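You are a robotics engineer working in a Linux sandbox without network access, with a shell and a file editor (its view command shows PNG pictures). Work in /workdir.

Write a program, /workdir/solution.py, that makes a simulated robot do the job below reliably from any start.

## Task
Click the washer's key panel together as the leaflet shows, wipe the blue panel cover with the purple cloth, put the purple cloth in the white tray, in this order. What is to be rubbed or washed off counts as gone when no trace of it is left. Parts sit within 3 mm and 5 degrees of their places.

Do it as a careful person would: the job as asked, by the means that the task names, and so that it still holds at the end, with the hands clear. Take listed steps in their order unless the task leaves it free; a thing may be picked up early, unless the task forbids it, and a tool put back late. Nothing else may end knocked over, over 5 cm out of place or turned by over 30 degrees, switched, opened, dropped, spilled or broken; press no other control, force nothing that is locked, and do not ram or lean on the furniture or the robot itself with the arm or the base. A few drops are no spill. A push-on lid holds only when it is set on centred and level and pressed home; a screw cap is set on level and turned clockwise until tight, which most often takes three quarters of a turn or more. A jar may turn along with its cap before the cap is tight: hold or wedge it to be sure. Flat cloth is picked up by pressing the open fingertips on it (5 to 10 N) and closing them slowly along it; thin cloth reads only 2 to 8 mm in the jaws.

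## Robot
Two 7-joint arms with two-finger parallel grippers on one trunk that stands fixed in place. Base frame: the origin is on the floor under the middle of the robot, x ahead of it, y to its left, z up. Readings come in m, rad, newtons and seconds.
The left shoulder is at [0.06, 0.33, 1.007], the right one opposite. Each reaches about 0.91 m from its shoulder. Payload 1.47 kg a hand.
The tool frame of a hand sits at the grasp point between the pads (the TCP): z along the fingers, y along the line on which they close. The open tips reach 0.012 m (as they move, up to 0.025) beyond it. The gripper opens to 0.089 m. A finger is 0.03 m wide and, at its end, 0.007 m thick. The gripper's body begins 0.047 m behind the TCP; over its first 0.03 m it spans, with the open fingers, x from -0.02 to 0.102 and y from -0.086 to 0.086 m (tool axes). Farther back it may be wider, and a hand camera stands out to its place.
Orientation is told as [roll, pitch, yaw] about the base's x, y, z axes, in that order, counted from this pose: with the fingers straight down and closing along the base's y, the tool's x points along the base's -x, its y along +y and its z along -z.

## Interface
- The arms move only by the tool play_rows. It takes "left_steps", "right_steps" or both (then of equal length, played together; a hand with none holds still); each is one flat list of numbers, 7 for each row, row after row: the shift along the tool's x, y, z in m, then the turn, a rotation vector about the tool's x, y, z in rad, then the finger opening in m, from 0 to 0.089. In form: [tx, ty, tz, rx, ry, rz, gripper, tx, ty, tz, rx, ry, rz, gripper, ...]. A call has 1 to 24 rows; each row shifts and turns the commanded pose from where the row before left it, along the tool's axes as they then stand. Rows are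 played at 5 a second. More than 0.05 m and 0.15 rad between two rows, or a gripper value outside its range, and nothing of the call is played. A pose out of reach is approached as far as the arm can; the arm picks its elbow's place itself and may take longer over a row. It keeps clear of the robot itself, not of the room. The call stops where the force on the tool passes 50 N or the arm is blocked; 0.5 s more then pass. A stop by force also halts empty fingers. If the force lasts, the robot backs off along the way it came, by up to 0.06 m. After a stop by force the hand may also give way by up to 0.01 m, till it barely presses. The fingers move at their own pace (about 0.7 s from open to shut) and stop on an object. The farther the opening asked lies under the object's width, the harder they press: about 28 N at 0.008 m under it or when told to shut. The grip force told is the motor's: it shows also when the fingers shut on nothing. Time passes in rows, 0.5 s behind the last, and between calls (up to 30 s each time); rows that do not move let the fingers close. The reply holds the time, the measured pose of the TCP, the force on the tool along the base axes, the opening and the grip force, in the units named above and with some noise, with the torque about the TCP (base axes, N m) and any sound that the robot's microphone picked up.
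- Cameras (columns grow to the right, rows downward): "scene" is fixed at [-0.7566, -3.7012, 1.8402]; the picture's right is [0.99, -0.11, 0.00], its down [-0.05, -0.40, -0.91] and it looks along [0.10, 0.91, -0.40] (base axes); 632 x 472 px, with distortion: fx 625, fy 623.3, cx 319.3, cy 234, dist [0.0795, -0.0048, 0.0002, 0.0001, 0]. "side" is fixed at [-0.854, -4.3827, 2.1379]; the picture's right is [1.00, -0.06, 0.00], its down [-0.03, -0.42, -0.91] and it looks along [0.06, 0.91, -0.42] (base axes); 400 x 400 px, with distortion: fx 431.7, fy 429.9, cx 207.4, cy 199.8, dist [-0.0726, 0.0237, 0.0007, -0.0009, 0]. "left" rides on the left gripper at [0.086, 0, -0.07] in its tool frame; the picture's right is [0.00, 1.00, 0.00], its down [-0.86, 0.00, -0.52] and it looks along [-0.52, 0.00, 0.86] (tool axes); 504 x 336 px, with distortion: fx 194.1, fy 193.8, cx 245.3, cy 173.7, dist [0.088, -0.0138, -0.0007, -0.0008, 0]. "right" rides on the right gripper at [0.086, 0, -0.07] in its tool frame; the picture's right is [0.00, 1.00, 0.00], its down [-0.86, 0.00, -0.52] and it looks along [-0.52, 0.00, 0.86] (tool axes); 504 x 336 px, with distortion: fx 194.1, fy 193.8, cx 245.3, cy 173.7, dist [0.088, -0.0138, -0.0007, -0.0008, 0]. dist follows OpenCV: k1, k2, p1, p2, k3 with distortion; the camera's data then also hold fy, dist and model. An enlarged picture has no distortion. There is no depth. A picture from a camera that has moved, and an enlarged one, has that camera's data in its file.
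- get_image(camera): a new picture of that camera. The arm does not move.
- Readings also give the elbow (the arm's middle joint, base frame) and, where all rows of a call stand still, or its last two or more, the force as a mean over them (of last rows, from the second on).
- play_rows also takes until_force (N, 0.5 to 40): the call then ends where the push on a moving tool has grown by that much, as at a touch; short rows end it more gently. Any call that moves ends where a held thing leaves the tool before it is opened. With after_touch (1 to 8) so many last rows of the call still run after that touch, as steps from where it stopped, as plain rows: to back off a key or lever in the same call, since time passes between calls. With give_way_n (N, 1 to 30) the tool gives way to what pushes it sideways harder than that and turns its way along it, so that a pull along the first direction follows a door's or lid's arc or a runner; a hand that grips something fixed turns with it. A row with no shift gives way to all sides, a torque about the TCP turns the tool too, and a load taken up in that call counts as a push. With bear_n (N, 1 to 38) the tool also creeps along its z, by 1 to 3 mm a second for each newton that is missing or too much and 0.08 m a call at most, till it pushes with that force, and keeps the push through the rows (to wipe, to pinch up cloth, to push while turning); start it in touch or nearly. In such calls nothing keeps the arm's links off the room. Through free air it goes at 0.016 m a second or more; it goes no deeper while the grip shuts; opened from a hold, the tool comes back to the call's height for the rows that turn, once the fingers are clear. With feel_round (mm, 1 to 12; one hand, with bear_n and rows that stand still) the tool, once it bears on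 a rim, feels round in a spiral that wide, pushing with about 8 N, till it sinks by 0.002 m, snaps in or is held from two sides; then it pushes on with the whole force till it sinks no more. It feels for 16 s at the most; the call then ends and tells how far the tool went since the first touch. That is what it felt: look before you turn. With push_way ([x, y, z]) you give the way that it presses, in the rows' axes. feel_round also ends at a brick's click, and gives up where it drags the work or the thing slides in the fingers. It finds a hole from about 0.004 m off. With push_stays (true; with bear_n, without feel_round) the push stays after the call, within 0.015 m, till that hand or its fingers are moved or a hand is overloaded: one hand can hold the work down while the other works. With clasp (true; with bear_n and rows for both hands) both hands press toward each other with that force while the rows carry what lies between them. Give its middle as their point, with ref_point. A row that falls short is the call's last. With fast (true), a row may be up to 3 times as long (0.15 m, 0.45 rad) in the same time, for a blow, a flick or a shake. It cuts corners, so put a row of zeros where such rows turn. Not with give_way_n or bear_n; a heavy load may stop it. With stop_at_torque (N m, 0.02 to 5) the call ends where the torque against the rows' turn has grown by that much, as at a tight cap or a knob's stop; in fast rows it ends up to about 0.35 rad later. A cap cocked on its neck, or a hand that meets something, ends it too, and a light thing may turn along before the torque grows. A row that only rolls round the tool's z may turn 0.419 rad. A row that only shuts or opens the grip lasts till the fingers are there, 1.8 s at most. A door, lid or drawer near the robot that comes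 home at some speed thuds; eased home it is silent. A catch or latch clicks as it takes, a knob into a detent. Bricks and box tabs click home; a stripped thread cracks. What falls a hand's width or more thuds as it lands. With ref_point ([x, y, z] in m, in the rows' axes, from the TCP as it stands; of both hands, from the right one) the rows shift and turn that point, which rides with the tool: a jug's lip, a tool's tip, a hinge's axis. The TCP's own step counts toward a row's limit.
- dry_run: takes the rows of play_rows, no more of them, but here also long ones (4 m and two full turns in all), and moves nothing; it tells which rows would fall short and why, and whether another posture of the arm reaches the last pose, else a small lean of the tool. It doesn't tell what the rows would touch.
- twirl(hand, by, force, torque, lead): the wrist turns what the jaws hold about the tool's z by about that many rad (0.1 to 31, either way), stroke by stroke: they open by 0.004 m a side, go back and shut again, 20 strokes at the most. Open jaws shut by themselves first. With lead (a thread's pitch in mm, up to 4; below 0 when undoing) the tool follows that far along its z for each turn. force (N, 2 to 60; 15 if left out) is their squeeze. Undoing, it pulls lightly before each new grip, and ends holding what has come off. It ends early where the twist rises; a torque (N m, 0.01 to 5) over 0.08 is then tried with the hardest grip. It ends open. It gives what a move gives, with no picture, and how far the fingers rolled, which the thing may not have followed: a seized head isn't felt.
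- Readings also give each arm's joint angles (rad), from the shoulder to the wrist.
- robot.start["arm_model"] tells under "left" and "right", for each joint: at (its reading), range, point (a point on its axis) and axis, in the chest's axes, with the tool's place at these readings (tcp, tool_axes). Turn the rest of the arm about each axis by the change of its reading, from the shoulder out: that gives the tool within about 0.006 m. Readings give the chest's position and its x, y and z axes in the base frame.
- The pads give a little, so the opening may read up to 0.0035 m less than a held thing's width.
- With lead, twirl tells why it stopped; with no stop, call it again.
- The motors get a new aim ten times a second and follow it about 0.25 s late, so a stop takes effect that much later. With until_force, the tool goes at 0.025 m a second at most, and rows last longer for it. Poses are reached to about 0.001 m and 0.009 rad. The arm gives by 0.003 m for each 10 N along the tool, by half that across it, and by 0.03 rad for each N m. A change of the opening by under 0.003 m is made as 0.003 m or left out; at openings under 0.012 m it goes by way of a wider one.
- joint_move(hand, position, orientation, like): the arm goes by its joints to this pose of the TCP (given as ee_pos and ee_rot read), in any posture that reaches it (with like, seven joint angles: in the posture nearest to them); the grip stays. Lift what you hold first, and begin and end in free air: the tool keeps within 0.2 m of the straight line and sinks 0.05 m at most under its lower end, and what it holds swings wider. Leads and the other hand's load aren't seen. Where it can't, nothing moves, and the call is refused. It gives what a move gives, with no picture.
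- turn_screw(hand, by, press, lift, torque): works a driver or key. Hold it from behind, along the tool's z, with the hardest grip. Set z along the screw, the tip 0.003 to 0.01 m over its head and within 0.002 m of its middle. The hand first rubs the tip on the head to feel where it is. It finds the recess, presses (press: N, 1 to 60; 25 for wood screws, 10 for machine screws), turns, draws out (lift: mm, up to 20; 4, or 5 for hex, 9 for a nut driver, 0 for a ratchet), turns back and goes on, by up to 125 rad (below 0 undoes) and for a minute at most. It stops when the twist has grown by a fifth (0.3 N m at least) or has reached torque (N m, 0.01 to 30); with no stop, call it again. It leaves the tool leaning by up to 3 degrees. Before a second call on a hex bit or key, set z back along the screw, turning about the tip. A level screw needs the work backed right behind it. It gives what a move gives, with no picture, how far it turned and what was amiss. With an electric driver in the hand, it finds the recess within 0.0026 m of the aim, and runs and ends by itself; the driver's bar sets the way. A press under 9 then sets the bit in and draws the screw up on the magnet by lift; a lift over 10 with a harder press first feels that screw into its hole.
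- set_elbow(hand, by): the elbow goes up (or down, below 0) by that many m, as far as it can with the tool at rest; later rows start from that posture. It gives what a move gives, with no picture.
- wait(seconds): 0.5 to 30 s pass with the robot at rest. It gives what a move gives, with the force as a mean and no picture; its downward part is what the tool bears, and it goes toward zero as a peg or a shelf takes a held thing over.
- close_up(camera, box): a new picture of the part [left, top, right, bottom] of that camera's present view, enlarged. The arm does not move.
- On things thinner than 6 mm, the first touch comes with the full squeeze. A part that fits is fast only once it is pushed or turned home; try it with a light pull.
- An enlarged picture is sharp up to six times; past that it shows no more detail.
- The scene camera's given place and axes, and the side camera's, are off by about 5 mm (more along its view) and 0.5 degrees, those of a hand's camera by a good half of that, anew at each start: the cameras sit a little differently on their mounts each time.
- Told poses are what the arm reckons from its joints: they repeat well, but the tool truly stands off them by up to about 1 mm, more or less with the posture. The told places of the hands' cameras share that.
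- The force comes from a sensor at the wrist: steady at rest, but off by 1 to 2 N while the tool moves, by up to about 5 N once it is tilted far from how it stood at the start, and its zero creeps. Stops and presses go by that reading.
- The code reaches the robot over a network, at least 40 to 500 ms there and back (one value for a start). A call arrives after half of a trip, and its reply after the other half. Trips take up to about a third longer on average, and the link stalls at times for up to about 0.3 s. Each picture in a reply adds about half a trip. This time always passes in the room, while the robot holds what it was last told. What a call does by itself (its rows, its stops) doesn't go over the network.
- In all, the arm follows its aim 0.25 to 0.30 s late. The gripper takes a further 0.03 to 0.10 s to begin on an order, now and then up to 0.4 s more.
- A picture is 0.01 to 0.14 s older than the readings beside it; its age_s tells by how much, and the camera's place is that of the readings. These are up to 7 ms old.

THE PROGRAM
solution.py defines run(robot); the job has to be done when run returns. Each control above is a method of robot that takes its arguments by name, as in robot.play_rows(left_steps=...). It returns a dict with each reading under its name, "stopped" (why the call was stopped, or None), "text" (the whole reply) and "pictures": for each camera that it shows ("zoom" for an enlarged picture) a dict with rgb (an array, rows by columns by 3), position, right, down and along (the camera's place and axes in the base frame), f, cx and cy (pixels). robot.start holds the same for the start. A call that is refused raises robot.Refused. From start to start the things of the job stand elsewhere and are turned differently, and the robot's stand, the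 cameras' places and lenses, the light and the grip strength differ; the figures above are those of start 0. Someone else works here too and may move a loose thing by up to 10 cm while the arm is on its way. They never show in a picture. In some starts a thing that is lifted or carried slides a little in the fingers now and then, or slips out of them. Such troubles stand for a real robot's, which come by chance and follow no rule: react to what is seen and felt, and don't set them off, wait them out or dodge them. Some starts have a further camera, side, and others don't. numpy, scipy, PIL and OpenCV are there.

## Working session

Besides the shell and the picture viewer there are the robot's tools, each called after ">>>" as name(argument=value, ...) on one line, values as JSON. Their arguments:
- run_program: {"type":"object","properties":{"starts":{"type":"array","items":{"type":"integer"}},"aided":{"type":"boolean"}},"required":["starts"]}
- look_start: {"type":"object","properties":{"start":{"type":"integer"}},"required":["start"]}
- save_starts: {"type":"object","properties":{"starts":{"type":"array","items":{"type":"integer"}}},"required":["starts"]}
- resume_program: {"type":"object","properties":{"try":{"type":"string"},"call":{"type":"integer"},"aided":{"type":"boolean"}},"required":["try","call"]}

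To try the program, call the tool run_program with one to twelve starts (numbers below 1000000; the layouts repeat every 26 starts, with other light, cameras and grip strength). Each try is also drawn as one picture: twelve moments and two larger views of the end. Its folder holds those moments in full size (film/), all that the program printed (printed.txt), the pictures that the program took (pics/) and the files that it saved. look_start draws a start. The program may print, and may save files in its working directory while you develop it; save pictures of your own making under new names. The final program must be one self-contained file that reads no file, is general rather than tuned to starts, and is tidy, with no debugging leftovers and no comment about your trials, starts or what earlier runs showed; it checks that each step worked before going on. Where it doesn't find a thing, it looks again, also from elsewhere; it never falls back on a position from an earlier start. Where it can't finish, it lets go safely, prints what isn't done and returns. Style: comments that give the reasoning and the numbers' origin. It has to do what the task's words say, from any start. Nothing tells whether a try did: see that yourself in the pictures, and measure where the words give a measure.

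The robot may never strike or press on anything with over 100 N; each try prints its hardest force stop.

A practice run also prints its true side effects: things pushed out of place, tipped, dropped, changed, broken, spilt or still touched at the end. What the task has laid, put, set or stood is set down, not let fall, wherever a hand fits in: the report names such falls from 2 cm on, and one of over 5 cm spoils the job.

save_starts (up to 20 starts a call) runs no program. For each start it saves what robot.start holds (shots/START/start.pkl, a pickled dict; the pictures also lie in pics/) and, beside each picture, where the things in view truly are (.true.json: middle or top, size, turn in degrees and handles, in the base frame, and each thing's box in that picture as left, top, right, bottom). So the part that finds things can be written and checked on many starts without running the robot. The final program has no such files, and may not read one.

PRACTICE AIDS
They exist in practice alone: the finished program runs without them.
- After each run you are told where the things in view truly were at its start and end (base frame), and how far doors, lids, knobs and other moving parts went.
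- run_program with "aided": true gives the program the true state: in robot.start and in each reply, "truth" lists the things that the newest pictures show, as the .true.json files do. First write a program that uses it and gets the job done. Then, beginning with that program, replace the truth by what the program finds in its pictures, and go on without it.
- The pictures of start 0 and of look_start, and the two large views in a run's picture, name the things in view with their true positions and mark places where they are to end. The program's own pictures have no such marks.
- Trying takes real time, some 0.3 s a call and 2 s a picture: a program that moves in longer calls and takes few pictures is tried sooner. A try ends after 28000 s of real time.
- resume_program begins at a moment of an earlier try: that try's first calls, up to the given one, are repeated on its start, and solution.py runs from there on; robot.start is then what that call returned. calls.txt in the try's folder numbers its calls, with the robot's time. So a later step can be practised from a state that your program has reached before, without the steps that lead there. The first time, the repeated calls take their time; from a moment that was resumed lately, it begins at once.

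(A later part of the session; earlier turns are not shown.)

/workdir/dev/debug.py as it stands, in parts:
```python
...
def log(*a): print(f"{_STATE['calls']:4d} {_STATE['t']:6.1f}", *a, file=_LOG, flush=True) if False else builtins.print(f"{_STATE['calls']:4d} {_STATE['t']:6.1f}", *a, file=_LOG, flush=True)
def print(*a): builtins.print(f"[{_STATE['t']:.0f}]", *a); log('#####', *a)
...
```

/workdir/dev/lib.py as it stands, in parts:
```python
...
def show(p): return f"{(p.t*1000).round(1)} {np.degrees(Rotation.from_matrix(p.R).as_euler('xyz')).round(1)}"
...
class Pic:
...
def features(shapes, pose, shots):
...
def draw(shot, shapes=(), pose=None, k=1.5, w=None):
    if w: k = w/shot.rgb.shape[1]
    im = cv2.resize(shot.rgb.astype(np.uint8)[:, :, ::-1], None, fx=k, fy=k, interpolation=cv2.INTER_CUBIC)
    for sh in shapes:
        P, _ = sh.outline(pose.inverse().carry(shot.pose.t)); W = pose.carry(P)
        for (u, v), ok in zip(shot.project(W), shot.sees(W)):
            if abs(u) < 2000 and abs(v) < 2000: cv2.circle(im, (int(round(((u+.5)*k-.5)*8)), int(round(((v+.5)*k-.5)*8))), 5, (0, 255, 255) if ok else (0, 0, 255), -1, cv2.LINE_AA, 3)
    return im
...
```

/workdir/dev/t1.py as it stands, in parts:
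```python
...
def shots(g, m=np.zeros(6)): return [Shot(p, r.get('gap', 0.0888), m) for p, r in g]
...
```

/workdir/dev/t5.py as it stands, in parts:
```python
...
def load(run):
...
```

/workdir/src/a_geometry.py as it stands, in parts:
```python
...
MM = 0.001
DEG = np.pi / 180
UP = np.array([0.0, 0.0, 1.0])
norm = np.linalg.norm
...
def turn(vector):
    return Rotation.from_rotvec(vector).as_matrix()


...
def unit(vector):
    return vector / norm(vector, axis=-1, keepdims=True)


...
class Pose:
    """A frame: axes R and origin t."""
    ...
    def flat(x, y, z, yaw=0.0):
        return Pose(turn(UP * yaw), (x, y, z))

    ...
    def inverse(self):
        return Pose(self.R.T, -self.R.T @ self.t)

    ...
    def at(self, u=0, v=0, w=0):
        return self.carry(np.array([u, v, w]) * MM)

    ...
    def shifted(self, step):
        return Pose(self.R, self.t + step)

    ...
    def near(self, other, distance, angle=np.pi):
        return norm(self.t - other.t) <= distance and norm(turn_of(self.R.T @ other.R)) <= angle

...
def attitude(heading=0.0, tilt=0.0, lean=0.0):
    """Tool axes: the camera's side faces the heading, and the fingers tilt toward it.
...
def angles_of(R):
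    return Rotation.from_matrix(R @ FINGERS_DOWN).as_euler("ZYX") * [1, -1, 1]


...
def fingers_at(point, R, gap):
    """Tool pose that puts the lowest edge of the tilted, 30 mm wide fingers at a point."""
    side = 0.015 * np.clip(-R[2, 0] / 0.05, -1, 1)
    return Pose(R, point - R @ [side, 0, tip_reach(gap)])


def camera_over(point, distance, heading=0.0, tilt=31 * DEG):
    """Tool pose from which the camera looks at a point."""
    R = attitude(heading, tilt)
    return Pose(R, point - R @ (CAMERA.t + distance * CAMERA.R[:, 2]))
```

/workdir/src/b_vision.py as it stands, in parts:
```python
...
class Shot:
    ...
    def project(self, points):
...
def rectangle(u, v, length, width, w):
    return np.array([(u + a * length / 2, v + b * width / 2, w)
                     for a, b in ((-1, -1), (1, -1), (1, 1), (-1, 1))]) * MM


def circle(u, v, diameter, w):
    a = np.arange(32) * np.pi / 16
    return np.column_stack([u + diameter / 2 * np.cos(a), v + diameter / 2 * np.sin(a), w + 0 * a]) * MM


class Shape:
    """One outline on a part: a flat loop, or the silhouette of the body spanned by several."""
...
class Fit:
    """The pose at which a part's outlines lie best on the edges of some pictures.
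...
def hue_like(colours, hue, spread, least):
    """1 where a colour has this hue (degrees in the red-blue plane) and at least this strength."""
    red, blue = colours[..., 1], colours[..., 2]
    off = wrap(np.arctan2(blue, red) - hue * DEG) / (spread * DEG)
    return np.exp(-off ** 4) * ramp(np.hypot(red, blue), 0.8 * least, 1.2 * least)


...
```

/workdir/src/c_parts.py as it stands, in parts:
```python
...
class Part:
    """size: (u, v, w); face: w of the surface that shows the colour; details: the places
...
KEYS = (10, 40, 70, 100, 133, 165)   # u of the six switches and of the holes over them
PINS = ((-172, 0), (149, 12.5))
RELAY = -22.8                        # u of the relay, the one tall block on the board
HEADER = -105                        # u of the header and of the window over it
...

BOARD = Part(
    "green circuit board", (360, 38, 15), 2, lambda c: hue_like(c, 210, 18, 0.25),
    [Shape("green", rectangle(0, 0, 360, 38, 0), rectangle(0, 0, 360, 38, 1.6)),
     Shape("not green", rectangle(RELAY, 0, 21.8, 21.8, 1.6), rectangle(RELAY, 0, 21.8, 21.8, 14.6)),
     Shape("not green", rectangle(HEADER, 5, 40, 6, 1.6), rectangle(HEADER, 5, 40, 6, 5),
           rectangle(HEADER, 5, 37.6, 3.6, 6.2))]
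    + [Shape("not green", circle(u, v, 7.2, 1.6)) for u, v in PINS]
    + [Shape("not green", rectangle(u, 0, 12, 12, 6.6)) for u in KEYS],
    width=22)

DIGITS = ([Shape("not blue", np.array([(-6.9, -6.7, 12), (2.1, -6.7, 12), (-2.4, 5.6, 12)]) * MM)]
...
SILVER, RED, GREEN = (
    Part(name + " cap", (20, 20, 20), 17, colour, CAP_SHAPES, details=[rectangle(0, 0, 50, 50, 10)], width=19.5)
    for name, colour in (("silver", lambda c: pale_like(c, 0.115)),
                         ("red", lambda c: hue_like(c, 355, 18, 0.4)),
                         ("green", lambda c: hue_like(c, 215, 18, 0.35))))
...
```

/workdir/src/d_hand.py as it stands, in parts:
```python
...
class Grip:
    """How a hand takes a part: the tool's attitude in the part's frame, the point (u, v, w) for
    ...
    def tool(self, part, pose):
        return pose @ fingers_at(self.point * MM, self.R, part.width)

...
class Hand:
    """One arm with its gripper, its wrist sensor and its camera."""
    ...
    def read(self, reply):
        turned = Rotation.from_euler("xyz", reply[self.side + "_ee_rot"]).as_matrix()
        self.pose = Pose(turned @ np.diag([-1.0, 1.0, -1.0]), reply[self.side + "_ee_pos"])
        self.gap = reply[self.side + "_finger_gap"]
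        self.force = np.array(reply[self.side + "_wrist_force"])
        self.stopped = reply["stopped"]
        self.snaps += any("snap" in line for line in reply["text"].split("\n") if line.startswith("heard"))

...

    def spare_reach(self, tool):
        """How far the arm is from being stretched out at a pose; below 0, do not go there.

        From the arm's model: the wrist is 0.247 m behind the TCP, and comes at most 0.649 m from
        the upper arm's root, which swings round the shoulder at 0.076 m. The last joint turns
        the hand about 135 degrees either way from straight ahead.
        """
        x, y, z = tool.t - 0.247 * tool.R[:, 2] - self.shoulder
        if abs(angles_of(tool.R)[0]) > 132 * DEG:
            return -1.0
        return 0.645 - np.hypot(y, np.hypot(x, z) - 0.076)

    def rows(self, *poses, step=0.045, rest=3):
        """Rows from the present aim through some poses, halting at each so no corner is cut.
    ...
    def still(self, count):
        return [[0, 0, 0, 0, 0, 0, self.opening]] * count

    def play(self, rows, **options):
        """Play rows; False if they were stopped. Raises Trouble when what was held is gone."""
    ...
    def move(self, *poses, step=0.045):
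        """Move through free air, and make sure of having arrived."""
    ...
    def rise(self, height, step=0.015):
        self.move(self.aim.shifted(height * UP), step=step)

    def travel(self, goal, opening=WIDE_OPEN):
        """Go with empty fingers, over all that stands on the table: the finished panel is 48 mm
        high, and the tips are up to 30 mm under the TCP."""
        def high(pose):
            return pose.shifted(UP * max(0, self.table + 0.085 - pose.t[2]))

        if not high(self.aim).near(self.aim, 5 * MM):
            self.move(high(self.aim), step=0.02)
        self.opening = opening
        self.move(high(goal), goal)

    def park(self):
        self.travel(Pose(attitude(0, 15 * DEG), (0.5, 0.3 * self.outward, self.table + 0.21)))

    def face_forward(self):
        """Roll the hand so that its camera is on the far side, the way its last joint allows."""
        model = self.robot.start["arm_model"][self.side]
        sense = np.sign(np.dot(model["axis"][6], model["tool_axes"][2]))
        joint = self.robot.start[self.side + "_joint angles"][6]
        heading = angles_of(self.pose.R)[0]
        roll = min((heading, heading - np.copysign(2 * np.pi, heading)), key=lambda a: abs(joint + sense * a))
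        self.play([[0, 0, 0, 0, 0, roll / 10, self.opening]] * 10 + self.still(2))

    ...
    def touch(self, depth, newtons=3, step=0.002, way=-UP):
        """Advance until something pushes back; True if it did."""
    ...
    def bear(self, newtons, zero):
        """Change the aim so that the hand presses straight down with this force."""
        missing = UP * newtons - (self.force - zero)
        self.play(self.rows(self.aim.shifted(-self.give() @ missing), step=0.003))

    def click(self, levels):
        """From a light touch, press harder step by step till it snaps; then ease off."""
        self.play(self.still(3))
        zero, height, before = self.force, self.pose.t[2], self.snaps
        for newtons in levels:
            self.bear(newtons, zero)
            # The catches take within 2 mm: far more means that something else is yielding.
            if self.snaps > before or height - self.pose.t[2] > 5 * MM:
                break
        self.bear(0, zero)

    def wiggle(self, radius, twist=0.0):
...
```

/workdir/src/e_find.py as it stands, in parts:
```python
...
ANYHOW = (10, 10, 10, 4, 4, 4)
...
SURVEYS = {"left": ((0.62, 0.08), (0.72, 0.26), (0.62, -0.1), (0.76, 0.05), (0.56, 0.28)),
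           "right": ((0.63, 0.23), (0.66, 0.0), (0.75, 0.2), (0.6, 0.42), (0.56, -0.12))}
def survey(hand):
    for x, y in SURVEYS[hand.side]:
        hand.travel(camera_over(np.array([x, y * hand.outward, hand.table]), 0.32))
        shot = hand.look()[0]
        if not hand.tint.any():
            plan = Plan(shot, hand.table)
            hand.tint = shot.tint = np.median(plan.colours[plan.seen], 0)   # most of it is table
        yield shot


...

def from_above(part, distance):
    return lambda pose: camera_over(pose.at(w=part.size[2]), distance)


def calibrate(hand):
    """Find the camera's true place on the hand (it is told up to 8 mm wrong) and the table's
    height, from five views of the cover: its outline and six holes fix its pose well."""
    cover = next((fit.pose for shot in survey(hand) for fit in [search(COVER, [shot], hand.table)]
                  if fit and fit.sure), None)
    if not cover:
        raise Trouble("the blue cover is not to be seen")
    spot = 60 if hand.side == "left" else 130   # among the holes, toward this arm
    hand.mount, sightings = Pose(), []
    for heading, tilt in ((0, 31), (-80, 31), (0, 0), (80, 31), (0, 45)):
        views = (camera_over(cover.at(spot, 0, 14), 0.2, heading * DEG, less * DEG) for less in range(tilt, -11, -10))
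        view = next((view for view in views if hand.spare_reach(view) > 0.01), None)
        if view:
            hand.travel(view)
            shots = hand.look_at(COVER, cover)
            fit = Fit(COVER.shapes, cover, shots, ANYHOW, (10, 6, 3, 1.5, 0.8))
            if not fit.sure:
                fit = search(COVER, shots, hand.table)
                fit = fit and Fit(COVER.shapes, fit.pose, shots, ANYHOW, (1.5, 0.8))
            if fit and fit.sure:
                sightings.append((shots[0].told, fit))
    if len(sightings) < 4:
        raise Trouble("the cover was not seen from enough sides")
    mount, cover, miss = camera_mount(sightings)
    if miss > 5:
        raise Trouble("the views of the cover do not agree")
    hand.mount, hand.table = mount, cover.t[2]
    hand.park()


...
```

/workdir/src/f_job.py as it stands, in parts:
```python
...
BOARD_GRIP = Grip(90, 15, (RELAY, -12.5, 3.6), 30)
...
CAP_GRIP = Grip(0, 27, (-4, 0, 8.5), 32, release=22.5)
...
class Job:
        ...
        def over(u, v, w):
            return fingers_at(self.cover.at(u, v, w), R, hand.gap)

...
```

```bash
cd /workdir && cat > dev/t8.py <<'E'
exec(open('/workdir/dev/lib.py').read())
ims=[]
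for n in (25,29):
    p = Pic('020', n); s=p.shots[0]
    pose = Pose.flat(.6705,.0645,.7396,-91.3*DEG) if n==25 else Pose.flat(.7608,.0509,.7602,-89.9*DEG)
    im = draw(s, BOARD.shapes, pose, k=6); im0=draw(s,k=6)
    c = (s.project(pose.at(20,0,5))*6).astype(int)
    for i in (im0,im): ims.append(i[max(c[1]-170,0):c[1]+170, max(c[0]-480,0):c[0]+480])
cv2.imwrite('pics/a.png', np.vstack(ims))
E
python dev/t8.py
```

```text
(no output)
```

View /workdir/pics/a.png

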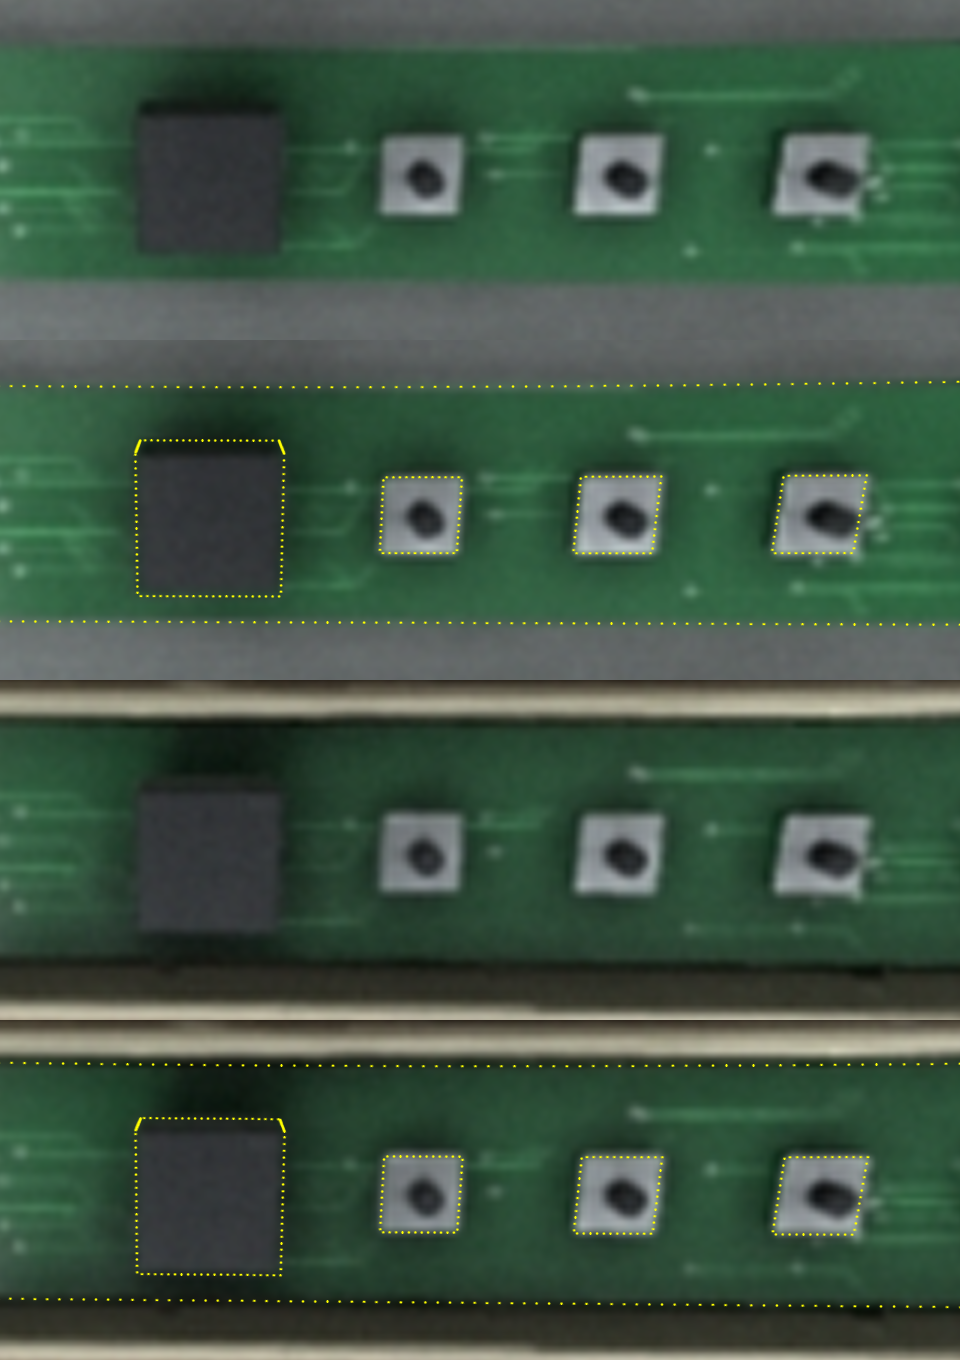

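```bash
cd /workdir && cat > dev/t7.py <<'E'
exec(open('/workdir/dev/lib.py').read())
def board(size=12, w=6.6, c="light", relay=False):
    s = [Shape("green", rectangle(0, 0, 360, 38, 0), rectangle(0, 0, 360, 38, 1.6)),
     Shape("not green", rectangle(HEADER, 5, 40, 6, 1.6), rectangle(HEADER, 5, 40, 6, 5), rectangle(HEADER, 5, 37.6, 3.6, 6.2))]
    s += [Shape("not green", circle(u, v, 7.2, 1.6)) for u, v in PINS]
    s += [Shape(c, rectangle(u, 0, size, size, w)) for u in KEYS]
    if relay: s += [BOARD.shapes[1]]
    return s
for n in (17,22,26, 16,25,29):
    p = Pic('020', n)
    for kw in (dict(c="not green"), dict(), dict(size=12.3), dict(w=7.0,size=12.2), dict(w=6.2,size=12.3)):
        if p.part:
            sh = board(**kw); st=p.expected
            f = Fit(sh, st, p.shots, [4,1,4,1.2,3.2,1.2], pivot=BOARD_GRIP.point)
        else:
            sh = board(relay=True, **kw); st = {16:Pose.flat(.6696,.0632,.7398,-91.4*DEG),25:Pose.flat(.6705,.0645,.7396,-91.3*DEG),29:Pose.flat(.7608,.0509,.7602,-89.9*DEG)}[n]
            f = Fit(sh, st, p.shots, ANYHOW)
        print(n, kw, show(st.inverse()@f.pose), round(f.share,2), round(f.weakest,2), f.count, {k:v[1:] for k,v in features(sh, f.pose, p.shots).items()})
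E
python dev/t7.py
```

```text
17 {'c': 'not green'} [-0.7  0.1  0.6] [ 1.2 -0.   0.2] 0.8 0.51 444 {-1: (1.0, -0.05), 0: (0.95, 0.01), 3: (0.65, -0.25), 6: (0.77, 0.13), 12: (1.0, -0.33), 15: (0.49, -0.42), 18: (0.53, -0.29), 21: (0.64, -0.3), 24: (0.93, -0.13)}
17 {} [-0.5  0.2  0.6] [ 1.2 -0.   0.2] 0.88 0.64 488 {-1: (1.0, -0.06), 0: (0.95, 0.02), 3: (0.66, -0.27), 6: (0.77, 0.15), 12: (1.0, -0.08), 15: (0.94, -0.09), 18: (0.81, -0.1), 21: (0.94, -0.13), 24: (1.0, -0.05)}
17 {'size': 12.3} [-0.5  0.2  0.7] [ 1.2 -0.   0.2] 0.89 0.65 501 {-1: (1.0, -0.06), 0: (0.95, 0.02), 3: (0.65, -0.27), 6: (0.77, 0.13), 12: (1.0, 0.06), 15: (1.0, 0.03), 18: (0.92, 0.02), 21: (0.92, 0.09), 24: (1.0, 0.06)}
17 {'w': 7.0, 'size': 12.2} [-0.5  0.1  0.4] [0.8 0.  0.2] 0.87 0.59 489 {-1: (1.0, -0.04), 0: (0.93, 0.04), 3: (0.6, -0.27), 6: (0.82, 0.16), 12: (1.0, -0.01), 15: (1.0, 0.04), 18: (0.88, 0.0), 21: (0.94, 0.02), 24: (1.0, 0.04)}
17 {'w': 6.2, 'size': 12.3} [-0.4  0.3  0.9] [ 1.5 -0.1  0.2] 0.9 0.65 505 {-1: (1.0, -0.11), 0: (0.96, 0.01), 3: (0.67, -0.22), 6: (0.77, 0.16), 12: (1.0, 0.11), 15: (0.98, 0.07), 18: (0.9, -0.0), 21: (0.96, 0.05), 24: (1.0, 0.02)}
22 {'c': 'not green'} [-1.   0.1  0.7] [ 1.3 -0.1  0.1] 0.75 0.53 416 {-1: (1.0, -0.09), 0: (0.92, 0.02), 3: (0.57, -0.05), 6: (0.59, 0.21), 12: (0.4, -0.41), 15: (0.57, -0.35), 18: (0.57, -0.34), 21: (0.6, -0.33), 24: (0.85, -0.27)}
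22 {} [-0.8  0.1  0.7] [ 1.1 -0.1  0.1] 0.85 0.59 473 {-1: (1.0, -0.05), 0: (0.91, 0.03), 3: (0.58, -0.05), 6: (0.59, 0.2), 12: (1.0, -0.07), 15: (0.94, -0.09), 18: (0.85, -0.11), 21: (0.96, -0.14), 24: (1.0, -0.1)}
22 {'size': 12.3} [-0.8  0.1  0.8] [ 1.2 -0.1  0.1] 0.86 0.59 481 {-1: (1.0, -0.07), 0: (0.92, 0.03), 3: (0.58, -0.04), 6: (0.59, 0.2), 12: (1.0, 0.09), 15: (0.98, 0.02), 18: (0.88, -0.01), 21: (0.92, -0.02), 24: (1.0, -0.0)}
22 {'w': 7.0, 'size': 12.2} [-0.9  0.   0.5] [ 0.7 -0.   0.1] 0.85 0.59 475 {-1: (1.0, 0.01), 0: (0.91, 0.06), 3: (0.59, -0.12), 6: (0.59, 0.16), 12: (1.0, -0.01), 15: (1.0, 0.01), 18: (0.92, -0.01), 21: (0.92, -0.02), 24: (1.0, 0.01)}
22 {'w': 6.2, 'size': 12.3} [-0.7  0.2  1. ] [ 1.6 -0.1  0.1] 0.85 0.59 479 {-1: (1.0, -0.14), 0: (0.92, 0.01), 3: (0.59, -0.02), 6: (0.59, 0.23), 12: (1.0, 0.12), 15: (0.96, 0.07), 18: (0.86, 0.05), 21: (0.92, -0.01), 24: (1.0, -0.05)}
26 {'c': 'not green'} [-1.9  0.4  0.6] [ 1.2 -0.4  0.1] 0.73 0.49 409 {-1: (1.0, -0.01), 0: (0.92, 0.01), 3: (0.56, -0.07), 6: (0.55, 0.37), 12: (0.2, -0.48), 15: (0.53, -0.39), 18: (0.64, -0.33), 21: (0.49, -0.27), 24: (0.96, -0.15)}
26 {} [-1.7  0.5  0.7] [ 1.1 -0.4  0.1] 0.82 0.5 457 {-1: (1.0, 0.02), 0: (0.93, 0.02), 3: (0.56, -0.09), 6: (0.55, 0.37), 12: (1.0, -0.08), 15: (0.94, -0.09), 18: (0.87, -0.08), 21: (0.74, -0.11), 24: (1.0, -0.06)}
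26 {'size': 12.3} [-1.7  0.5  0.7] [ 1.1 -0.4  0.1] 0.85 0.5 477 {-1: (1.0, -0.01), 0: (0.92, 0.02), 3: (0.56, -0.09), 6: (0.5, 0.41), 12: (1.0, 0.04), 15: (0.98, 0.06), 18: (0.9, 0.06), 21: (0.9, 0.06), 24: (1.0, 0.03)}
26 {'w': 7.0, 'size': 12.2} [-1.8  0.4  0.5] [ 0.7 -0.4  0.1] 0.82 0.45 462 {-1: (1.0, -0.02), 0: (0.9, 0.05), 3: (0.54, -0.11), 6: (0.5, 0.45), 12: (1.0, -0.0), 15: (1.0, 0.04), 18: (0.92, 0.01), 21: (0.83, 0.0), 24: (1.0, 0.03)}
26 {'w': 6.2, 'size': 12.3} [-1.7  0.6  1. ] [ 1.6 -0.5  0.1] 0.84 0.45 473 {-1: (1.0, -0.04), 0: (0.92, 0.01), 3: (0.57, -0.06), 6: (0.45, 0.42), 12: (1.0, 0.08), 15: (0.98, 0.01), 18: (0.9, 0.08), 21: (0.9, 0.0), 24: (1.0, 0.0)}
16 {'c': 'not green'} [-0. -0. -0.] [ 1.9 -0.1 -0. ] 0.8 0.49 748 {-1: (0.89, -0.13), 0: (1.0, 0.06), 1: (0.68, 0.06), 3: (0.82, -0.14), 6: (0.91, 0.29), 9: (0.59, 0.39), 12: (0.56, -0.5), 15: (0.51, -0.56), 18: (0.45, -0.6), 21: (0.6, -0.2), 24: (0.67, -0.16), 27: (0.71, -0.14), 30: (0.69, 0.06)}
16 {} [0.2 0.  0.1] [ 1.6 -0.1  0. ] 0.91 0.59 856 {-1: (0.95, -0.13), 0: (1.0, 0.09), 1: (0.63, 0.22), 3: (0.79, -0.14), 6: (0.91, 0.26), 9: (0.64, 0.39), 12: (1.0, -0.04), 15: (1.0, -0.15), 18: (0.87, -0.24), 21: (0.89, -0.06), 24: (0.92, -0.02), 27: (1.0, -0.03), 30: (0.8, 0.23)}
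16 {'size': 12.3} [0.3 0.  0.1] [ 2.1 -0.1  0. ] 0.91 0.41 866 {-1: (0.79, -0.16), 0: (1.0, 0.07), 1: (0.53, 0.47), 3: (0.78, -0.15), 6: (0.91, 0.25), 9: (0.36, 0.43), 12: (1.0, 0.1), 15: (1.0, -0.0), 18: (0.98, -0.07), 21: (0.92, 0.07), 24: (0.96, 0.1), 27: (1.0, 0.0), 30: (0.79, 0.22)}
16 {'w': 7.0, 'size': 12.2} [ 0.2  0.  -0. ] [ 1.2 -0.1  0. ] 0.93 0.68 873 {-1: (1.0, -0.14), 0: (1.0, 0.11), 1: (1.0, 0.01), 3: (0.77, -0.14), 6: (0.91, 0.25), 9: (0.68, 0.39), 12: (1.0, 0.07), 15: (1.0, -0.03), 18: (0.96, -0.09), 21: (0.94, 0.04), 24: (0.98, 0.06), 27: (1.0, -0.05), 30: (0.73, 0.21)}
16 {'w': 6.2, 'size': 12.3} [0.3 0.1 0.4] [ 2.6 -0.1  0. ] 0.91 0.23 861 {-1: (0.79, -0.13), 0: (1.0, 0.06), 1: (0.26, 0.69), 3: (0.79, -0.15), 6: (0.91, 0.26), 9: (0.23, 0.62), 12: (1.0, 0.09), 15: (1.0, -0.02), 18: (0.98, -0.09), 21: (0.92, 0.06), 24: (0.96, 0.1), 27: (1.0, 0.01), 30: (0.8, 0.21)}
25 {'c': 'not green'} [-0.  0. -0.] [ 1.2 -0.1  0. ] 0.81 0.38 756 {-1: (0.95, -0.24), 0: (1.0, 0.1), 1: (0.89, 0.09), 3: (0.69, -0.4), 6: (0.91, 0.31), 9: (0.77, 0.26), 12: (0.58, -0.52), 15: (0.4, -0.64), 18: (0.43, -0.67), 21: (0.57, -0.16), 24: (0.67, -0.12), 27: (0.71, -0.15), 30: (0.96, 0.01)}
25 {} [0.1 0.1 0.3] [ 1.5 -0.1  0. ] 0.93 0.58 873 {-1: (1.0, -0.04), 0: (1.0, 0.11), 1: (0.58, 0.4), 3: (0.74, -0.39), 6: (0.91, 0.39), 9: (0.68, 0.21), 12: (1.0, -0.06), 15: (1.0, -0.08), 18: (0.85, -0.18), 21: (0.89, -0.04), 24: (0.94, 0.01), 27: (0.98, -0.02), 30: (0.96, 0.02)}
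25 {'size': 12.3} [0.1 0.1 0.4] [ 1.6 -0.1  0. ] 0.93 0.45 883 {-1: (0.89, 0.04), 0: (1.0, 0.11), 1: (0.47, 0.59), 3: (0.74, -0.39), 6: (0.86, 0.4), 9: (0.45, 0.25), 12: (1.0, 0.06), 15: (1.0, 0.07), 18: (0.98, -0.02), 21: (0.94, 0.07), 24: (0.94, 0.14), 27: (1.0, 0.07), 30: (0.96, 0.03)}
25 {'w': 7.0, 'size': 12.2} [0.1 0.1 0. ] [ 0.8 -0.1  0. ] 0.95 0.69 894 {-1: (1.0, -0.2), 0: (1.0, 0.13), 1: (0.89, 0.07), 3: (0.71, -0.44), 6: (1.0, 0.35), 9: (0.77, 0.23), 12: (1.0, 0.02), 15: (1.0, 0.01), 18: (0.96, -0.07), 21: (0.94, 0.03), 24: (0.94, 0.12), 27: (1.0, 0.02), 30: (0.96, 0.01)}
25 {'w': 6.2, 'size': 12.3} [0.1 0.2 0.6] [ 2.2 -0.1  0. ] 0.9 0.11 854 {-1: (0.74, 0.17), 0: (1.0, 0.11), 1: (0.11, 1.19), 3: (0.72, -0.33), 6: (0.82, 0.39), 9: (0.32, 0.36), 12: (1.0, 0.03), 15: (1.0, 0.04), 18: (0.98, -0.03), 21: (0.94, 0.05), 24: (0.94, 0.12), 27: (1.0, 0.08), 30: (0.88, 0.05)}
29 {'c': 'not green'} [-0.   0.1 -0. ] [ 2.1 -0.1  0.1] 0.73 0.42 687 {-1: (0.42, -0.35), 0: (0.89, 0.13), 1: (0.53, 0.06), 3: (0.51, -0.14), 6: (0.45, -0.06), 9: (0.68, -0.1), 12: (0.6, -0.46), 15: (0.68, -0.23), 18: (0.6, -0.38), 21: (0.6, -0.22), 24: (0.52, -0.32), 27: (0.73, -0.18), 30: (0.81, 0.09)}
29 {} [0.1 0.1 0.1] [ 0.5 -0.1  0.1] 0.82 0.52 772 {-1: (0.68, 0.01), 0: (0.83, 0.29), 1: (0.84, 0.24), 3: (0.54, -0.23), 6: (0.55, -0.02), 9: (0.64, 0.08), 12: (1.0, -0.08), 15: (1.0, -0.1), 18: (0.87, -0.04), 21: (0.96, -0.2), 24: (0.98, -0.09), 27: (0.98, -0.08), 30: (0.8, 0.06)}
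29 {'size': 12.3} [0.1 0.2 0.2] [ 0.7 -0.1  0.1] 0.83 0.5 784 {-1: (0.68, -0.04), 0: (0.84, 0.3), 1: (0.58, 0.48), 3: (0.52, -0.24), 6: (0.5, -0.02), 9: (0.64, -0.01), 12: (1.0, 0.11), 15: (1.0, 0.06), 18: (0.98, 0.08), 21: (0.96, -0.07), 24: (0.96, -0.05), 27: (1.0, 0.01), 30: (0.8, 0.04)}
29 {'w': 7.0, 'size': 12.2} [ 0.   0.1 -0. ] [ 0.4 -0.1  0.1] 0.83 0.5 783 {-1: (0.74, -0.04), 0: (0.84, 0.29), 1: (0.89, -0.02), 3: (0.53, -0.26), 6: (0.55, -0.04), 9: (0.64, 0.11), 12: (1.0, 0.03), 15: (1.0, 0.02), 18: (0.96, 0.03), 21: (0.96, -0.11), 24: (0.94, -0.11), 27: (1.0, -0.05), 30: (0.77, 0.07)}
29 {'w': 6.2, 'size': 12.3} [0.1 0.2 0.4] [ 1.2 -0.2  0.1] 0.8 0.05 763 {-1: (0.63, -0.06), 0: (0.84, 0.29), 1: (0.05, 1.07), 3: (0.53, -0.22), 6: (0.5, -0.05), 9: (0.36, -0.06), 12: (1.0, 0.11), 15: (1.0, 0.05), 18: (0.96, 0.07), 21: (0.96, -0.06), 24: (0.96, -0.05), 27: (1.0, 0.0), 30: (0.79, 0.04)}
```

```bash
cd /workdir && python - <<'E'
import re
def sub(path, old, new, count=1):
    s = open(path).read()
    assert s.count(old) >= 1, (path, old)
    open(path, 'w').write(s.replace(old, new) if count == 0 else s.replace(old, new, count))

sub('src/c_parts.py', '''BOARD = Part(
    "green circuit board", (360, 38, 15), 2, lambda c: hue_like(c, 210, 18, 0.25),
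    [Shape("green", rectangle(0, 0, 360, 38, 0), rectangle(0, 0, 360, 38, 1.6)),
     Shape("not green", rectangle(RELAY, 0, 21.8, 21.8, 1.6), rectangle(RELAY, 0, 21.8, 21.8, 14.6)),
     Shape("not green", rectangle(HEADER, 5, 40, 6, 1.6), rectangle(HEADER, 5, 40, 6, 5),
           rectangle(HEADER, 5, 37.6, 3.6, 6.2))]
    + [Shape("not green", circle(u, v, 7.2, 1.6)) for u, v in PINS]
    + [Shape("not green", rectangle(u, 0, 12, 12, 6.6)) for u in KEYS],
    width=22)
''', '''BOARD_BUT_RELAY = (
    [Shape("green", rectangle(0, 0, 360, 38, 0), rectangle(0, 0, 360, 38, 1.6)),
     Shape("not green", rectangle(HEADER, 5, 40, 6, 1.6), rectangle(HEADER, 5, 40, 6, 5),
           rectangle(HEADER, 5, 37.6, 3.6, 6.2))]
    + [Shape("not green", circle(u, v, 7.2, 1.6)) for u, v in PINS]
    + [Shape("light", rectangle(u, 0, 12.1, 12.1, 7.4)) for u in KEYS])

BOARD = Part(
    "green circuit board", (360, 38, 15), 2, lambda c: hue_like(c, 210, 18, 0.25),
    BOARD_BUT_RELAY
    + [Shape("not green", rectangle(RELAY, 0, 21.8, 21.8, 1.6), rectangle(RELAY, 0, 21.8, 21.8, 14.6))],
    width=22)
''')

sub('src/d_hand.py', '''    def spare_reach(self, tool):
        """How far the arm is from being stretched out at a pose; below 0, do not go there.

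        From the arm's model: the wrist is 0.247 m behind the TCP, and comes at most 0.649 m from
        the upper arm's root, which swings round the shoulder at 0.076 m. The last joint turns
        the hand about 135 degrees either way from straight ahead.
        """
        x, y, z = tool.t - 0.247 * tool.R[:, 2] - self.shoulder
        if abs(angles_of(tool.R)[0]) > 132 * DEG:
            return -1.0
        return 0.645 - np.hypot(y, np.hypot(x, z) - 0.076)
''', '''    def wrist(self, tool):
        """The wrist as seen from the shoulder. By the arm's model it is 0.247 m behind the TCP
        and 0.076 m off the tool's axis, on the shoulder's side."""
        fingers = tool.R[:, 2]
        line = tool.t - 0.247 * fingers - self.shoulder
        return line - 0.076 * unit(line - fingers * (line @ fingers))

    def spare_reach(self, tool):
        """How far the arm (0.297 + 0.351 m) is from being stretched out; below 0, do not go there.
        The last joint turns the hand about 135 degrees either way from straight ahead."""
        return 0.645 - norm(self.wrist(tool)) if abs(angles_of(tool.R)[0]) < 132 * DEG else -1.0

    def wrist_bend(self, tool):
        """The angle between forearm and fingers with the elbow up; it counts against the pose
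        once the fingers rise above the forearm's line. Near 0 the wrist may flip over."""
        wrist = self.wrist(tool)
        at_wrist = np.arccos(min((0.351 ** 2 + wrist @ wrist - 0.297 ** 2) / (2 * 0.351 * norm(wrist)), 1))
        dip = at_wrist + 12.7 * DEG - np.arcsin(unit(wrist)[2])   # the forearm is cranked by 12.7 degrees
        out = unit(wrist * [1, 1, 0])
        above, aside = tool.R[:, 2] @ (np.sin(dip) * out + np.cos(dip) * UP), tool.R[:, 2] @ np.cross(UP, out)
        return np.hypot(above, aside) - 2 * max(above, 0)

    def view_of(self, point, distance, heading=0, tilt=31):
        """A pose from which the camera looks at a point, as near that tilt as the arm likes."""
        views = [camera_over(point, distance, heading * DEG, other * DEG)
                 for other in sorted(range(-9, 52, 5), key=lambda other: abs(other - tilt))]
        return max(views, key=lambda view: (min(self.spare_reach(view), 0.005), min(self.wrist_bend(view), 0.3)))
''')
sub('src/d_hand.py', '''        self.stopped = reply["stopped"]
''', '''        self.joints = reply[self.side + "_joint angles"]
        self.stopped = reply["stopped"]
''')
sub('src/d_hand.py', '''        if not high(self.aim).near(self.aim, 5 * MM):
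            self.move(high(self.aim), step=0.02)
        self.opening = opening
        self.move(high(goal), goal)
''', '''        if not high(self.aim).near(self.aim, 5 * MM):
            self.move(high(self.aim), step=0.02)
        if abs(self.joints[4]) > 2:
            self.unwind()
        self.opening = opening
        self.move(high(goal), goal)

    def unwind(self):
        """A flipped wrist leaves the hand little room to turn. Flip it back, high over the table
        and away from the wall: this way of moving strays by up to 0.2 m."""
        self.play(self.rows(self.aim.shifted(UP * (self.table + 0.2 - self.aim.t[2]))))
        self.read(self.robot.joint_move(hand=self.side, position=[0.5, 0.2 * self.outward, self.table + 0.25],
                                        orientation=[0, 0, np.pi], like=[0, -0.2, 0, 2.2, 0, 1.1, 0]))
        self.aim = self.pose
''')
sub('src/d_hand.py', '''        joint = self.robot.start[self.side + "_joint angles"][6]
        heading = angles_of(self.pose.R)[0]
        roll = min((heading, heading - np.copysign(2 * np.pi, heading)), key=lambda a: abs(joint + sense * a))
''', '''        heading = angles_of(self.pose.R)[0]
        roll = min((heading, heading - np.copysign(2 * np.pi, heading)), key=lambda a: abs(self.joints[6] + sense * a))
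''')
sub('src/d_hand.py', '''    def click(self, levels):
        """From a light touch, press harder step by step till it snaps; then ease off."""
        self.play(self.still(3))
        zero, height, before = self.force, self.pose.t[2], self.snaps
        for newtons in levels:
            self.bear(newtons, zero)
            # The catches take within 2 mm: far more means that something else is yielding.
            if self.snaps > before or height - self.pose.t[2] > 5 * MM:
                break
        self.bear(0, zero)
''', '''    def press_home(self, top, R, levels):
        """Press a part with the closed fingertips, harder step by step, till it snaps. `top` is
        where its top belongs. True if it snapped, or lies that low from having snapped before."""
        home, before = fingers_at(top, R, 0), self.snaps
        self.travel(home.shifted(0.011 * UP), 0)
        self.play(self.still(1))
        zero = self.force
        if not self.touch(0.015, 2, 0.0006):
            return False
        self.play(self.still(3))
        height = self.pose.t[2]
        for newtons in levels:
            # The catches take within 3 mm: far more means that something else is yielding.
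            if self.snaps > before or height - self.pose.t[2] > 6 * MM:
                break
            self.bear(newtons, zero)
        self.bear(1, zero)
        proud = self.pose.t[2] - home.t[2]
        self.rise(0.015)
        return self.snaps > before or abs(proud) < 1.5 * MM
''')

sub('src/e_find.py', "hand.travel(camera_over(np.array([x, y * hand.outward, hand.table]), 0.32))", "hand.travel(hand.view_of(np.array([x, y * hand.outward, hand.table]), 0.32))")
sub('src/e_find.py', '''def from_above(part, distance):
    return lambda pose: camera_over(pose.at(w=part.size[2]), distance)
''', '''def from_above(hand, part, distance):
    return lambda pose: hand.view_of(pose.at(w=part.size[2]), distance)
''')
sub('src/e_find.py', '''    for heading, tilt in ((0, 31), (-80, 31), (0, 0), (80, 31), (0, 45)):
        views = (camera_over(cover.at(spot, 0, 14), 0.2, heading * DEG, less * DEG) for less in range(tilt, -11, -10))
        view = next((view for view in views if hand.spare_reach(view) > 0.01), None)
        if view:
''', '''    for heading, tilt in ((-80, 31), (-40, 1), (0, 21), (40, 1), (80, 31)):
        view = hand.view_of(cover.at(spot, 0, 14), 0.2, heading, tilt)
        if hand.spare_reach(view) > 0:
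''')
E
cat > dev/t9.py <<'E'
exec(open('/workdir/dev/lib.py').read())
import re
class Rb: start = pickle.load(open('shots/0/start.pkl','rb'))
Rb.start.setdefault('stopped', None); Rb.start.setdefault('text','')
H = {'L':Hand(Rb,'left'), 'R':Hand(Rb,'right')}
for l in list(open('runs/020_start30/log.txt')):
    m = re.match(r'\s*(\d+)\s+\S+ ([LR]) (\S+).*p=\[(.*?)\] a=\[(.*?)\].*q=\[(.*?)\]', l)
    if m and int(m[1])<52:
        p,a,q = (np.array(m[i].split(),float) for i in (4,5,6))
        t = Pose(attitude(*a*DEG), p*MM); h=H[m[2]]
        print(m[1], m[2], p, a, q[3:6], round(h.wrist_bend(t),2), round(h.spare_reach(t),3))
for side,h in H.items():
    for x,y in SURVEYS[h.side]:
        v=h.view_of(np.array([x,y*h.outward,.74]),.32); print(side,x,y,v.t, angles_of(v.R)/DEG, round(h.wrist_bend(v),2), round(h.spare_reach(v),3))
h=H['R']
for x,y in ((.53,-.39),(.53,-.25),(.53,-.11),(.65,-.39),(.65,-.25),(.65,-.11),(.77,-.39),(.77,-.25),(.77,-.11)):
    print(x,y,[ (hd, round(h.wrist_bend(t),2), round(h.spare_reach(t),2)) for hd in (-90,-60,-30,0,30,60,90) for t in [CAP_GRIP.tool(SILVER,Pose.flat(x,y,.74,hd*DEG))]])
for u in KEYS:
    print(u,[ (tl, round(h.wrist_bend(t),2), round(h.spare_reach(t),3)) for tl in (10,15,20,23,27) for t in [Grip(0,tl,(-4,0,8.5),32).tool(SILVER,Pose.flat(.76,.05-u*MM,.77))]])
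E
python dev/t9.py | sed 's/np.float64//g'
```

```text
1 L [ 398.1  236.3 1040.2] [-0.1 -0.2  0. ] [ 2.2 -0.1  1.3] 0.97 0.252
2 R [ 476.  -636.1 1033.2] [-0.  -0.  -0.2] [1.7 0.  1.3] 0.97 0.127
3 R [ 499.8 -300.2  950.3] [-0.1 14.8  0.1] [2.4 0.  0.7] 0.64 0.3
4 L [583.   80.1 955.6] [-0.1 31.1 -0.1] [ 2.1 -0.5  0.5] 0.47 0.226
6 L [556.4 -25.3 846.2] [-0.1 31.  -0. ] [ 2.  -0.7  0.4] 0.42 0.203
9 L [586.1  11.2 846.5] [-79.8  30.8  -0.2] [ 1.9 -0.5  0.5] 0.57 0.176
12 L [610.1 -24.9 851.6] [-0.1  0.1  0.1] [ 1.3 -0.3  1.1] 0.89 0.059
15 L [593.  -28.  852.8] [80.3 11.  -0.2] [ 1.2 -0.3  1.2] 0.94 0.051
18 L [534.  -25.6 834.2] [-0.1 44.8  0.1] [ 2.1 -1.5  0.5] 0.33 0.246
21 L [499.7 300.1 949. ] [-0.2 15.   0.1] [ 2.4 -0.2  0.7] 0.64 0.301
22 R [ 593.3 -229.3  954.7] [ 0.1 31.1 -0.1] [ 2.3 -0.3  0.3] 0.32 0.272
24 R [554.3 -95.2 852.1] [ 0.1 31.1 -0.1] [ 2.2 -1.1  0.3] 0.28 0.277
27 R [586.  -58.  851.9] [-80.   30.9  -0.1] [ 1.3 -0.6  1.4] 0.97 0.072
30 R [610.  -95.3 856.7] [ 0. -0.  0.] [ 1.6 -0.4  1. ] 0.83 0.114
33 R [ 585.9 -131.3  852.4] [79.9 31.1  0. ] [ 2.1 -0.5  0.6] 0.65 0.209
36 R [532.5 -95.4 839.9] [ 0.3 44.9 -0.3] [ 2.3  1.3 -0.5] -0.11 0.327
39 R [ 500.1 -300.3  950.8] [-0.  14.8 -0. ] [ 1.8  2.9 -0.9] 0.65 0.299
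40 L [583.9  80.2 955.7] [ 0.4 30.9 -0.4] [ 2.1 -0.5  0.5] 0.47 0.225
42 L [723.2  51.4 850.9] [ 0.1 31.1  0.1] [ 1.6 -0.4  0.4] 0.41 0.108
46 L [583.2  80.4 955.4] [ 0.1 31.1  0.1] [ 2.1 -0.5  0.5] 0.47 0.226
48 L [641.   86.6 831.3] [-1.5 15.1  0. ] [ 1.8 -0.2  0.6] 0.55 0.146
50 L [665.8  86.  795.6] [-1.3 15.  -0.2] [ 1.7 -0.2  0.5] 0.52 0.125
51 L [666.   85.7 771.2] [-1.3 15.  -0.2] [ 1.7 -0.2  0.5] 0.48 0.125
L 0.62 0.08 [0.58 0.08 0.96] [ 0. 31.  0.] 0.47 0.225
L 0.72 0.26 [0.68 0.26 0.96] [ 0. 31.  0.] 0.37 0.193
L 0.62 -0.1 [ 0.58 -0.1   0.96] [ 0. 31.  0.] 0.68 0.114
L 0.76 0.05 [0.72 0.05 0.96] [ 0. 31.  0.] 0.59 0.093
L 0.56 0.28 [0.54 0.28 0.96] [ 0. 26.  0.] 0.42 0.306
R 0.63 0.23 [ 0.59 -0.23  0.96] [ 0. 31.  0.] 0.33 0.272
R 0.66 0.0 [ 0.62 -0.    0.96] [ 0. 31.  0.] 0.57 0.15
R 0.75 0.2 [ 0.71 -0.2   0.96] [ 0. 31.  0.] 0.43 0.154
R 0.6 0.42 [ 0.56 -0.42  0.96] [ 0. 31.  0.] 0.32 0.302
R 0.56 -0.12 [0.52 0.12 0.96] [ 0. 31.  0.] 0.7 0.137
0.53 -0.39 [(-90, (0.67), (0.25)), (-60, (0.44), (0.3)), (-30, (-0.01), (0.34)), (0, (-0.19), (0.35)), (30, (0.32), (0.33)), (60, (0.56), (0.28)), (90, (0.76), (0.22))]
0.53 -0.25 [(-90, (0.78), (0.21)), (-60, (0.58), (0.27)), (-30, (0.34), (0.32)), (0, (-0.17), (0.35)), (30, (-0.04), (0.34)), (60, (0.42), (0.31)), (90, (0.65), (0.25))]
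0.53 -0.11 [(-90, (0.88), (0.14)), (-60, (0.72), (0.2)), (-30, (0.48), (0.26)), (0, (0.14), (0.29)), (30, (-0.13), (0.3)), (60, (0.31), (0.28)), (90, (0.56), (0.24))]
0.65 -0.39 [(-90, (0.78), (0.13)), (-60, (0.53), (0.18)), (-30, (0.23), (0.22)), (0, (0.04), (0.23)), (30, (0.34), (0.21)), (60, (0.63), (0.16)), (90, (0.86), (0.11))]
0.65 -0.25 [(-90, (0.87), (0.1)), (-60, (0.65), (0.16)), (-30, (0.36), (0.21)), (0, (0.07), (0.23)), (30, (0.21), (0.22)), (60, (0.51), (0.19)), (90, (0.77), (0.13))]
0.65 -0.11 [(-90, (0.96), (0.04)), (-60, (0.79), (0.1)), (-30, (0.53), (0.15)), (0, (0.22), (0.19)), (30, (0.11), (0.19)), (60, (0.41), (0.17)), (90, (0.71), (0.12))]
0.77 -0.39 [(-90, (0.95), (0.01)), (-60, (0.69), (0.06)), (-30, (0.39), (0.1)), (0, (0.25), (0.11)), (30, (0.48), (0.09)), (60, (0.78), (0.05)), (90, (1.0), (-0.01))]
0.77 -0.25 [(-90, (1.0), (-0.02)), (-60, (0.8), (0.04)), (-30, (0.5), (0.09)), (0, (0.26), (0.11)), (30, (0.38), (0.1)), (60, (0.68), (0.07)), (90, (0.94), (0.01))]
0.77 -0.11 [(-90, (1.0), (-0.07)), (-60, (0.97), (-0.01)), (-30, (0.67), (0.05)), (0, (0.39), (0.08)), (30, (0.36), (0.08)), (60, (0.63), (0.05)), (90, (0.92), (0.0))]
10 [(10, (0.95), (-0.04)), (15, (0.92), (-0.021)), (20, (0.85), (-0.002)), (23, (0.75), (0.009)), (27, (0.65), (0.022))]
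40 [(10, (0.95), (-0.026)), (15, (0.91), (-0.006)), (20, (0.76), (0.013)), (23, (0.68), (0.024)), (27, (0.59), (0.037))]
70 [(10, (0.94), (-0.013)), (15, (0.83), (0.007)), (20, (0.7), (0.027)), (23, (0.63), (0.038)), (27, (0.54), (0.052))]
100 [(10, (0.92), (-0.001)), (15, (0.78), (0.02)), (20, (0.66), (0.04)), (23, (0.59), (0.051)), (27, (0.49), (0.065))]
133 [(10, (0.86), (0.011)), (15, (0.74), (0.032)), (20, (0.62), (0.052)), (23, (0.54), (0.064)), (27, (0.44), (0.078))]
165 [(10, (0.83), (0.022)), (15, (0.71), (0.043)), (20, (0.58), (0.063)), (23, (0.51), (0.075)), (27, (0.4), (0.09))]
```

```bash
cd /workdir && sed -n 1,200p dev/ex12.py; ls shots/0; cat shots/0/pics/000_scene.true.json 2>/dev/null | head -c 2500
```

```text
def tell(H, *names): print('   TRUE', [{k: v for k, v in t.items() if k not in ('box', 'name', 'corners')} for t in H.last.get('truth', []) if any(n in t['name'] for n in names)])
def run(robot):
    L, R = hands(robot)
    cv = (rz(D(-90)), np.array([.7585, .048, .765]))
    L.view(at(cv, -105, 0, 14), 0.18, gap=0.089)
    f = fit(COVER, *cv, L.look('dirt', [(at(cv, -105, 0, 14), 90)]), FLAT); print('cover', show(f.R, f.t), f.share); cv = flat(f)
    R.view([0.70, 0.25, 0.79], 0.42, D(75), D(85))
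    A = attitude(D(-90), 0); c = np.array([0.62, 0.382, 0.745])
    L.go(c + UP*0.06, A, 0.06); L.go(c + UP*(tip_reach(0.06)+0.006), step=0.02)
    L.touch(0.02, 3); L.say('touch')
    L.play(L.still(6), bear_n=7); L.say('bear')
    L.play([[0]*6 + [g] for g in np.linspace(0.057, 0, 20)] + [[0]*7]*3, bear_n=7); L.aim = 0; L.say('pinch')
    R.look('pinch', [(L.p, 60)])
    L.play(L.rows(L.cp + UP*0.03, L.cR, 0.01) + L.still(3)); L.say('up'); L.learn(1)
    L.go(L.cp + UP*0.12, step=0.02); L.say('lift'); L.look('lift'); R.look('hang', [(L.p - UP*0.05, 70)]); L.wait(); tell(L, 'purple')
    A = attitude(D(-90), D(22))
    L.go(pinch(A, 0.005, at(cv, -105, 0, 140)), A, step=0.02)
    L.go(pinch(A, 0.005, at(cv, -105, 0, 40)), A, step=0.015); L.say('above'); R.look('above', [(L.p - UP*0.03, 60)])
    L.touch(0.04, 3); L.say('touch'); print('tip over cover', (L.p - pinch(A, L.gap, at(cv, -105, 0, 14)))*1000); R.look('on', [(L.p - UP*0.03, 60)]); L.look('onl')
    L.shift(-L.give() @ UP*6); L.say('6 N')
    for u in (-60, -105, 105, -45):
        L.shift(cv[0] @ [u*MM, 0, 0], 0.012); L.say('stroke')
    R.look('after', [(L.p - UP*0.03, 60)]); L.look('afterl')
    L.shift(UP*0.11, 0.02); L.learn(1); L.go(L.cp + [0, 0.12, 0]); L.say('up'); L.look('see', [(at(cv, -105, 0, 14), 60)])
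    R.look('seer', [(at(cv, -105, 0, 14), 40)])
    L.wait()
pics
start.pkl
{"time_s": 0.0, "things": [{"name": "green circuit board", "centre": [0.65, 0.037, 0.747], "size": [0.36, 0.038, 0.015], "yaw": -90.0, "tilt": 0, "foot_top_z": [0.74, 0.755], "box": [458, 143, 482, 159]}, {"name": "black display block", "centre": [0.75, -0.282, 0.746], "size": [0.1, 0.028, 0.012], "yaw": -55.0, "tilt": 0, "foot_top_z": [0.74, 0.752], "box": [496, 160, 514, 167]}, {"name": "blue panel cover", "centre": [0.563, 0.092, 0.747], "size": [0.381, 0.057, 0.014], "yaw": -85.0, "tilt": 0, "foot_top_z": [0.74, 0.754], "box": [438, 139, 471, 157]}, {"name": "silver key cap", "centre": [0.556, -0.198, 0.75], "size": [0.02, 0.02, 0.02], "yaw": -162.0, "tilt": 0, "foot_top_z": [0.74, 0.76]}, {"name": "silver key cap", "centre": [0.704, -0.192, 0.75], "size": [0.02, 0.02, 0.02], "yaw": -167.0, "tilt": 0, "foot_top_z": [0.74, 0.76]}, {"name": "silver key cap", "centre": [0.62, -0.249, 0.75], "size": [0.02, 0.02, 0.02], "yaw": -166.0, "tilt": 0, "foot_top_z": [0.74, 0.76]}, {"name": "silver key cap", "centre": [0.575, -0.248, 0.75], "size": [0.02, 0.02, 0.02], "yaw": -175.0, "tilt": 0, "foot_top_z": [0.74, 0.76]}, {"name": "red key cap", "centre": [0.644, -0.185, 0.75], "size": [0.02, 0.02, 0.02], "yaw": 168.0, "tilt": 0, "foot_top_z": [0.74, 0.76]}, {"name": "green key cap", "centre": [0.645, -0.314, 0.75], "size": [0.02, 0.02, 0.02], "yaw": 165.0, "tilt": 0, "foot_top_z": [0.74, 0.76]}, {"name": "purple cloth", "centre": [0.62, 0.382, 0.743], "corners": [[0.529, 0.337, 0.743], [0.71, 0.335, 0.742], [0.708, 0.424, 0.742], [0.529, 0.426, 0.742]], "top_z": 0.749, "own_corners": [[0.529, 0.426, 0.742], [0.531, 0.425, 0.745], [0.71, 0.421, 0.745], [0.708, 0.424, 0.742]], "lies_open": 0.56, "box": [434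, 134, 464, 139]}, {"name": "panel tray", "top": [0.86, 0.385, 0.744], "size": [0.174, 0.229], "yaw": -90.0}]}
```

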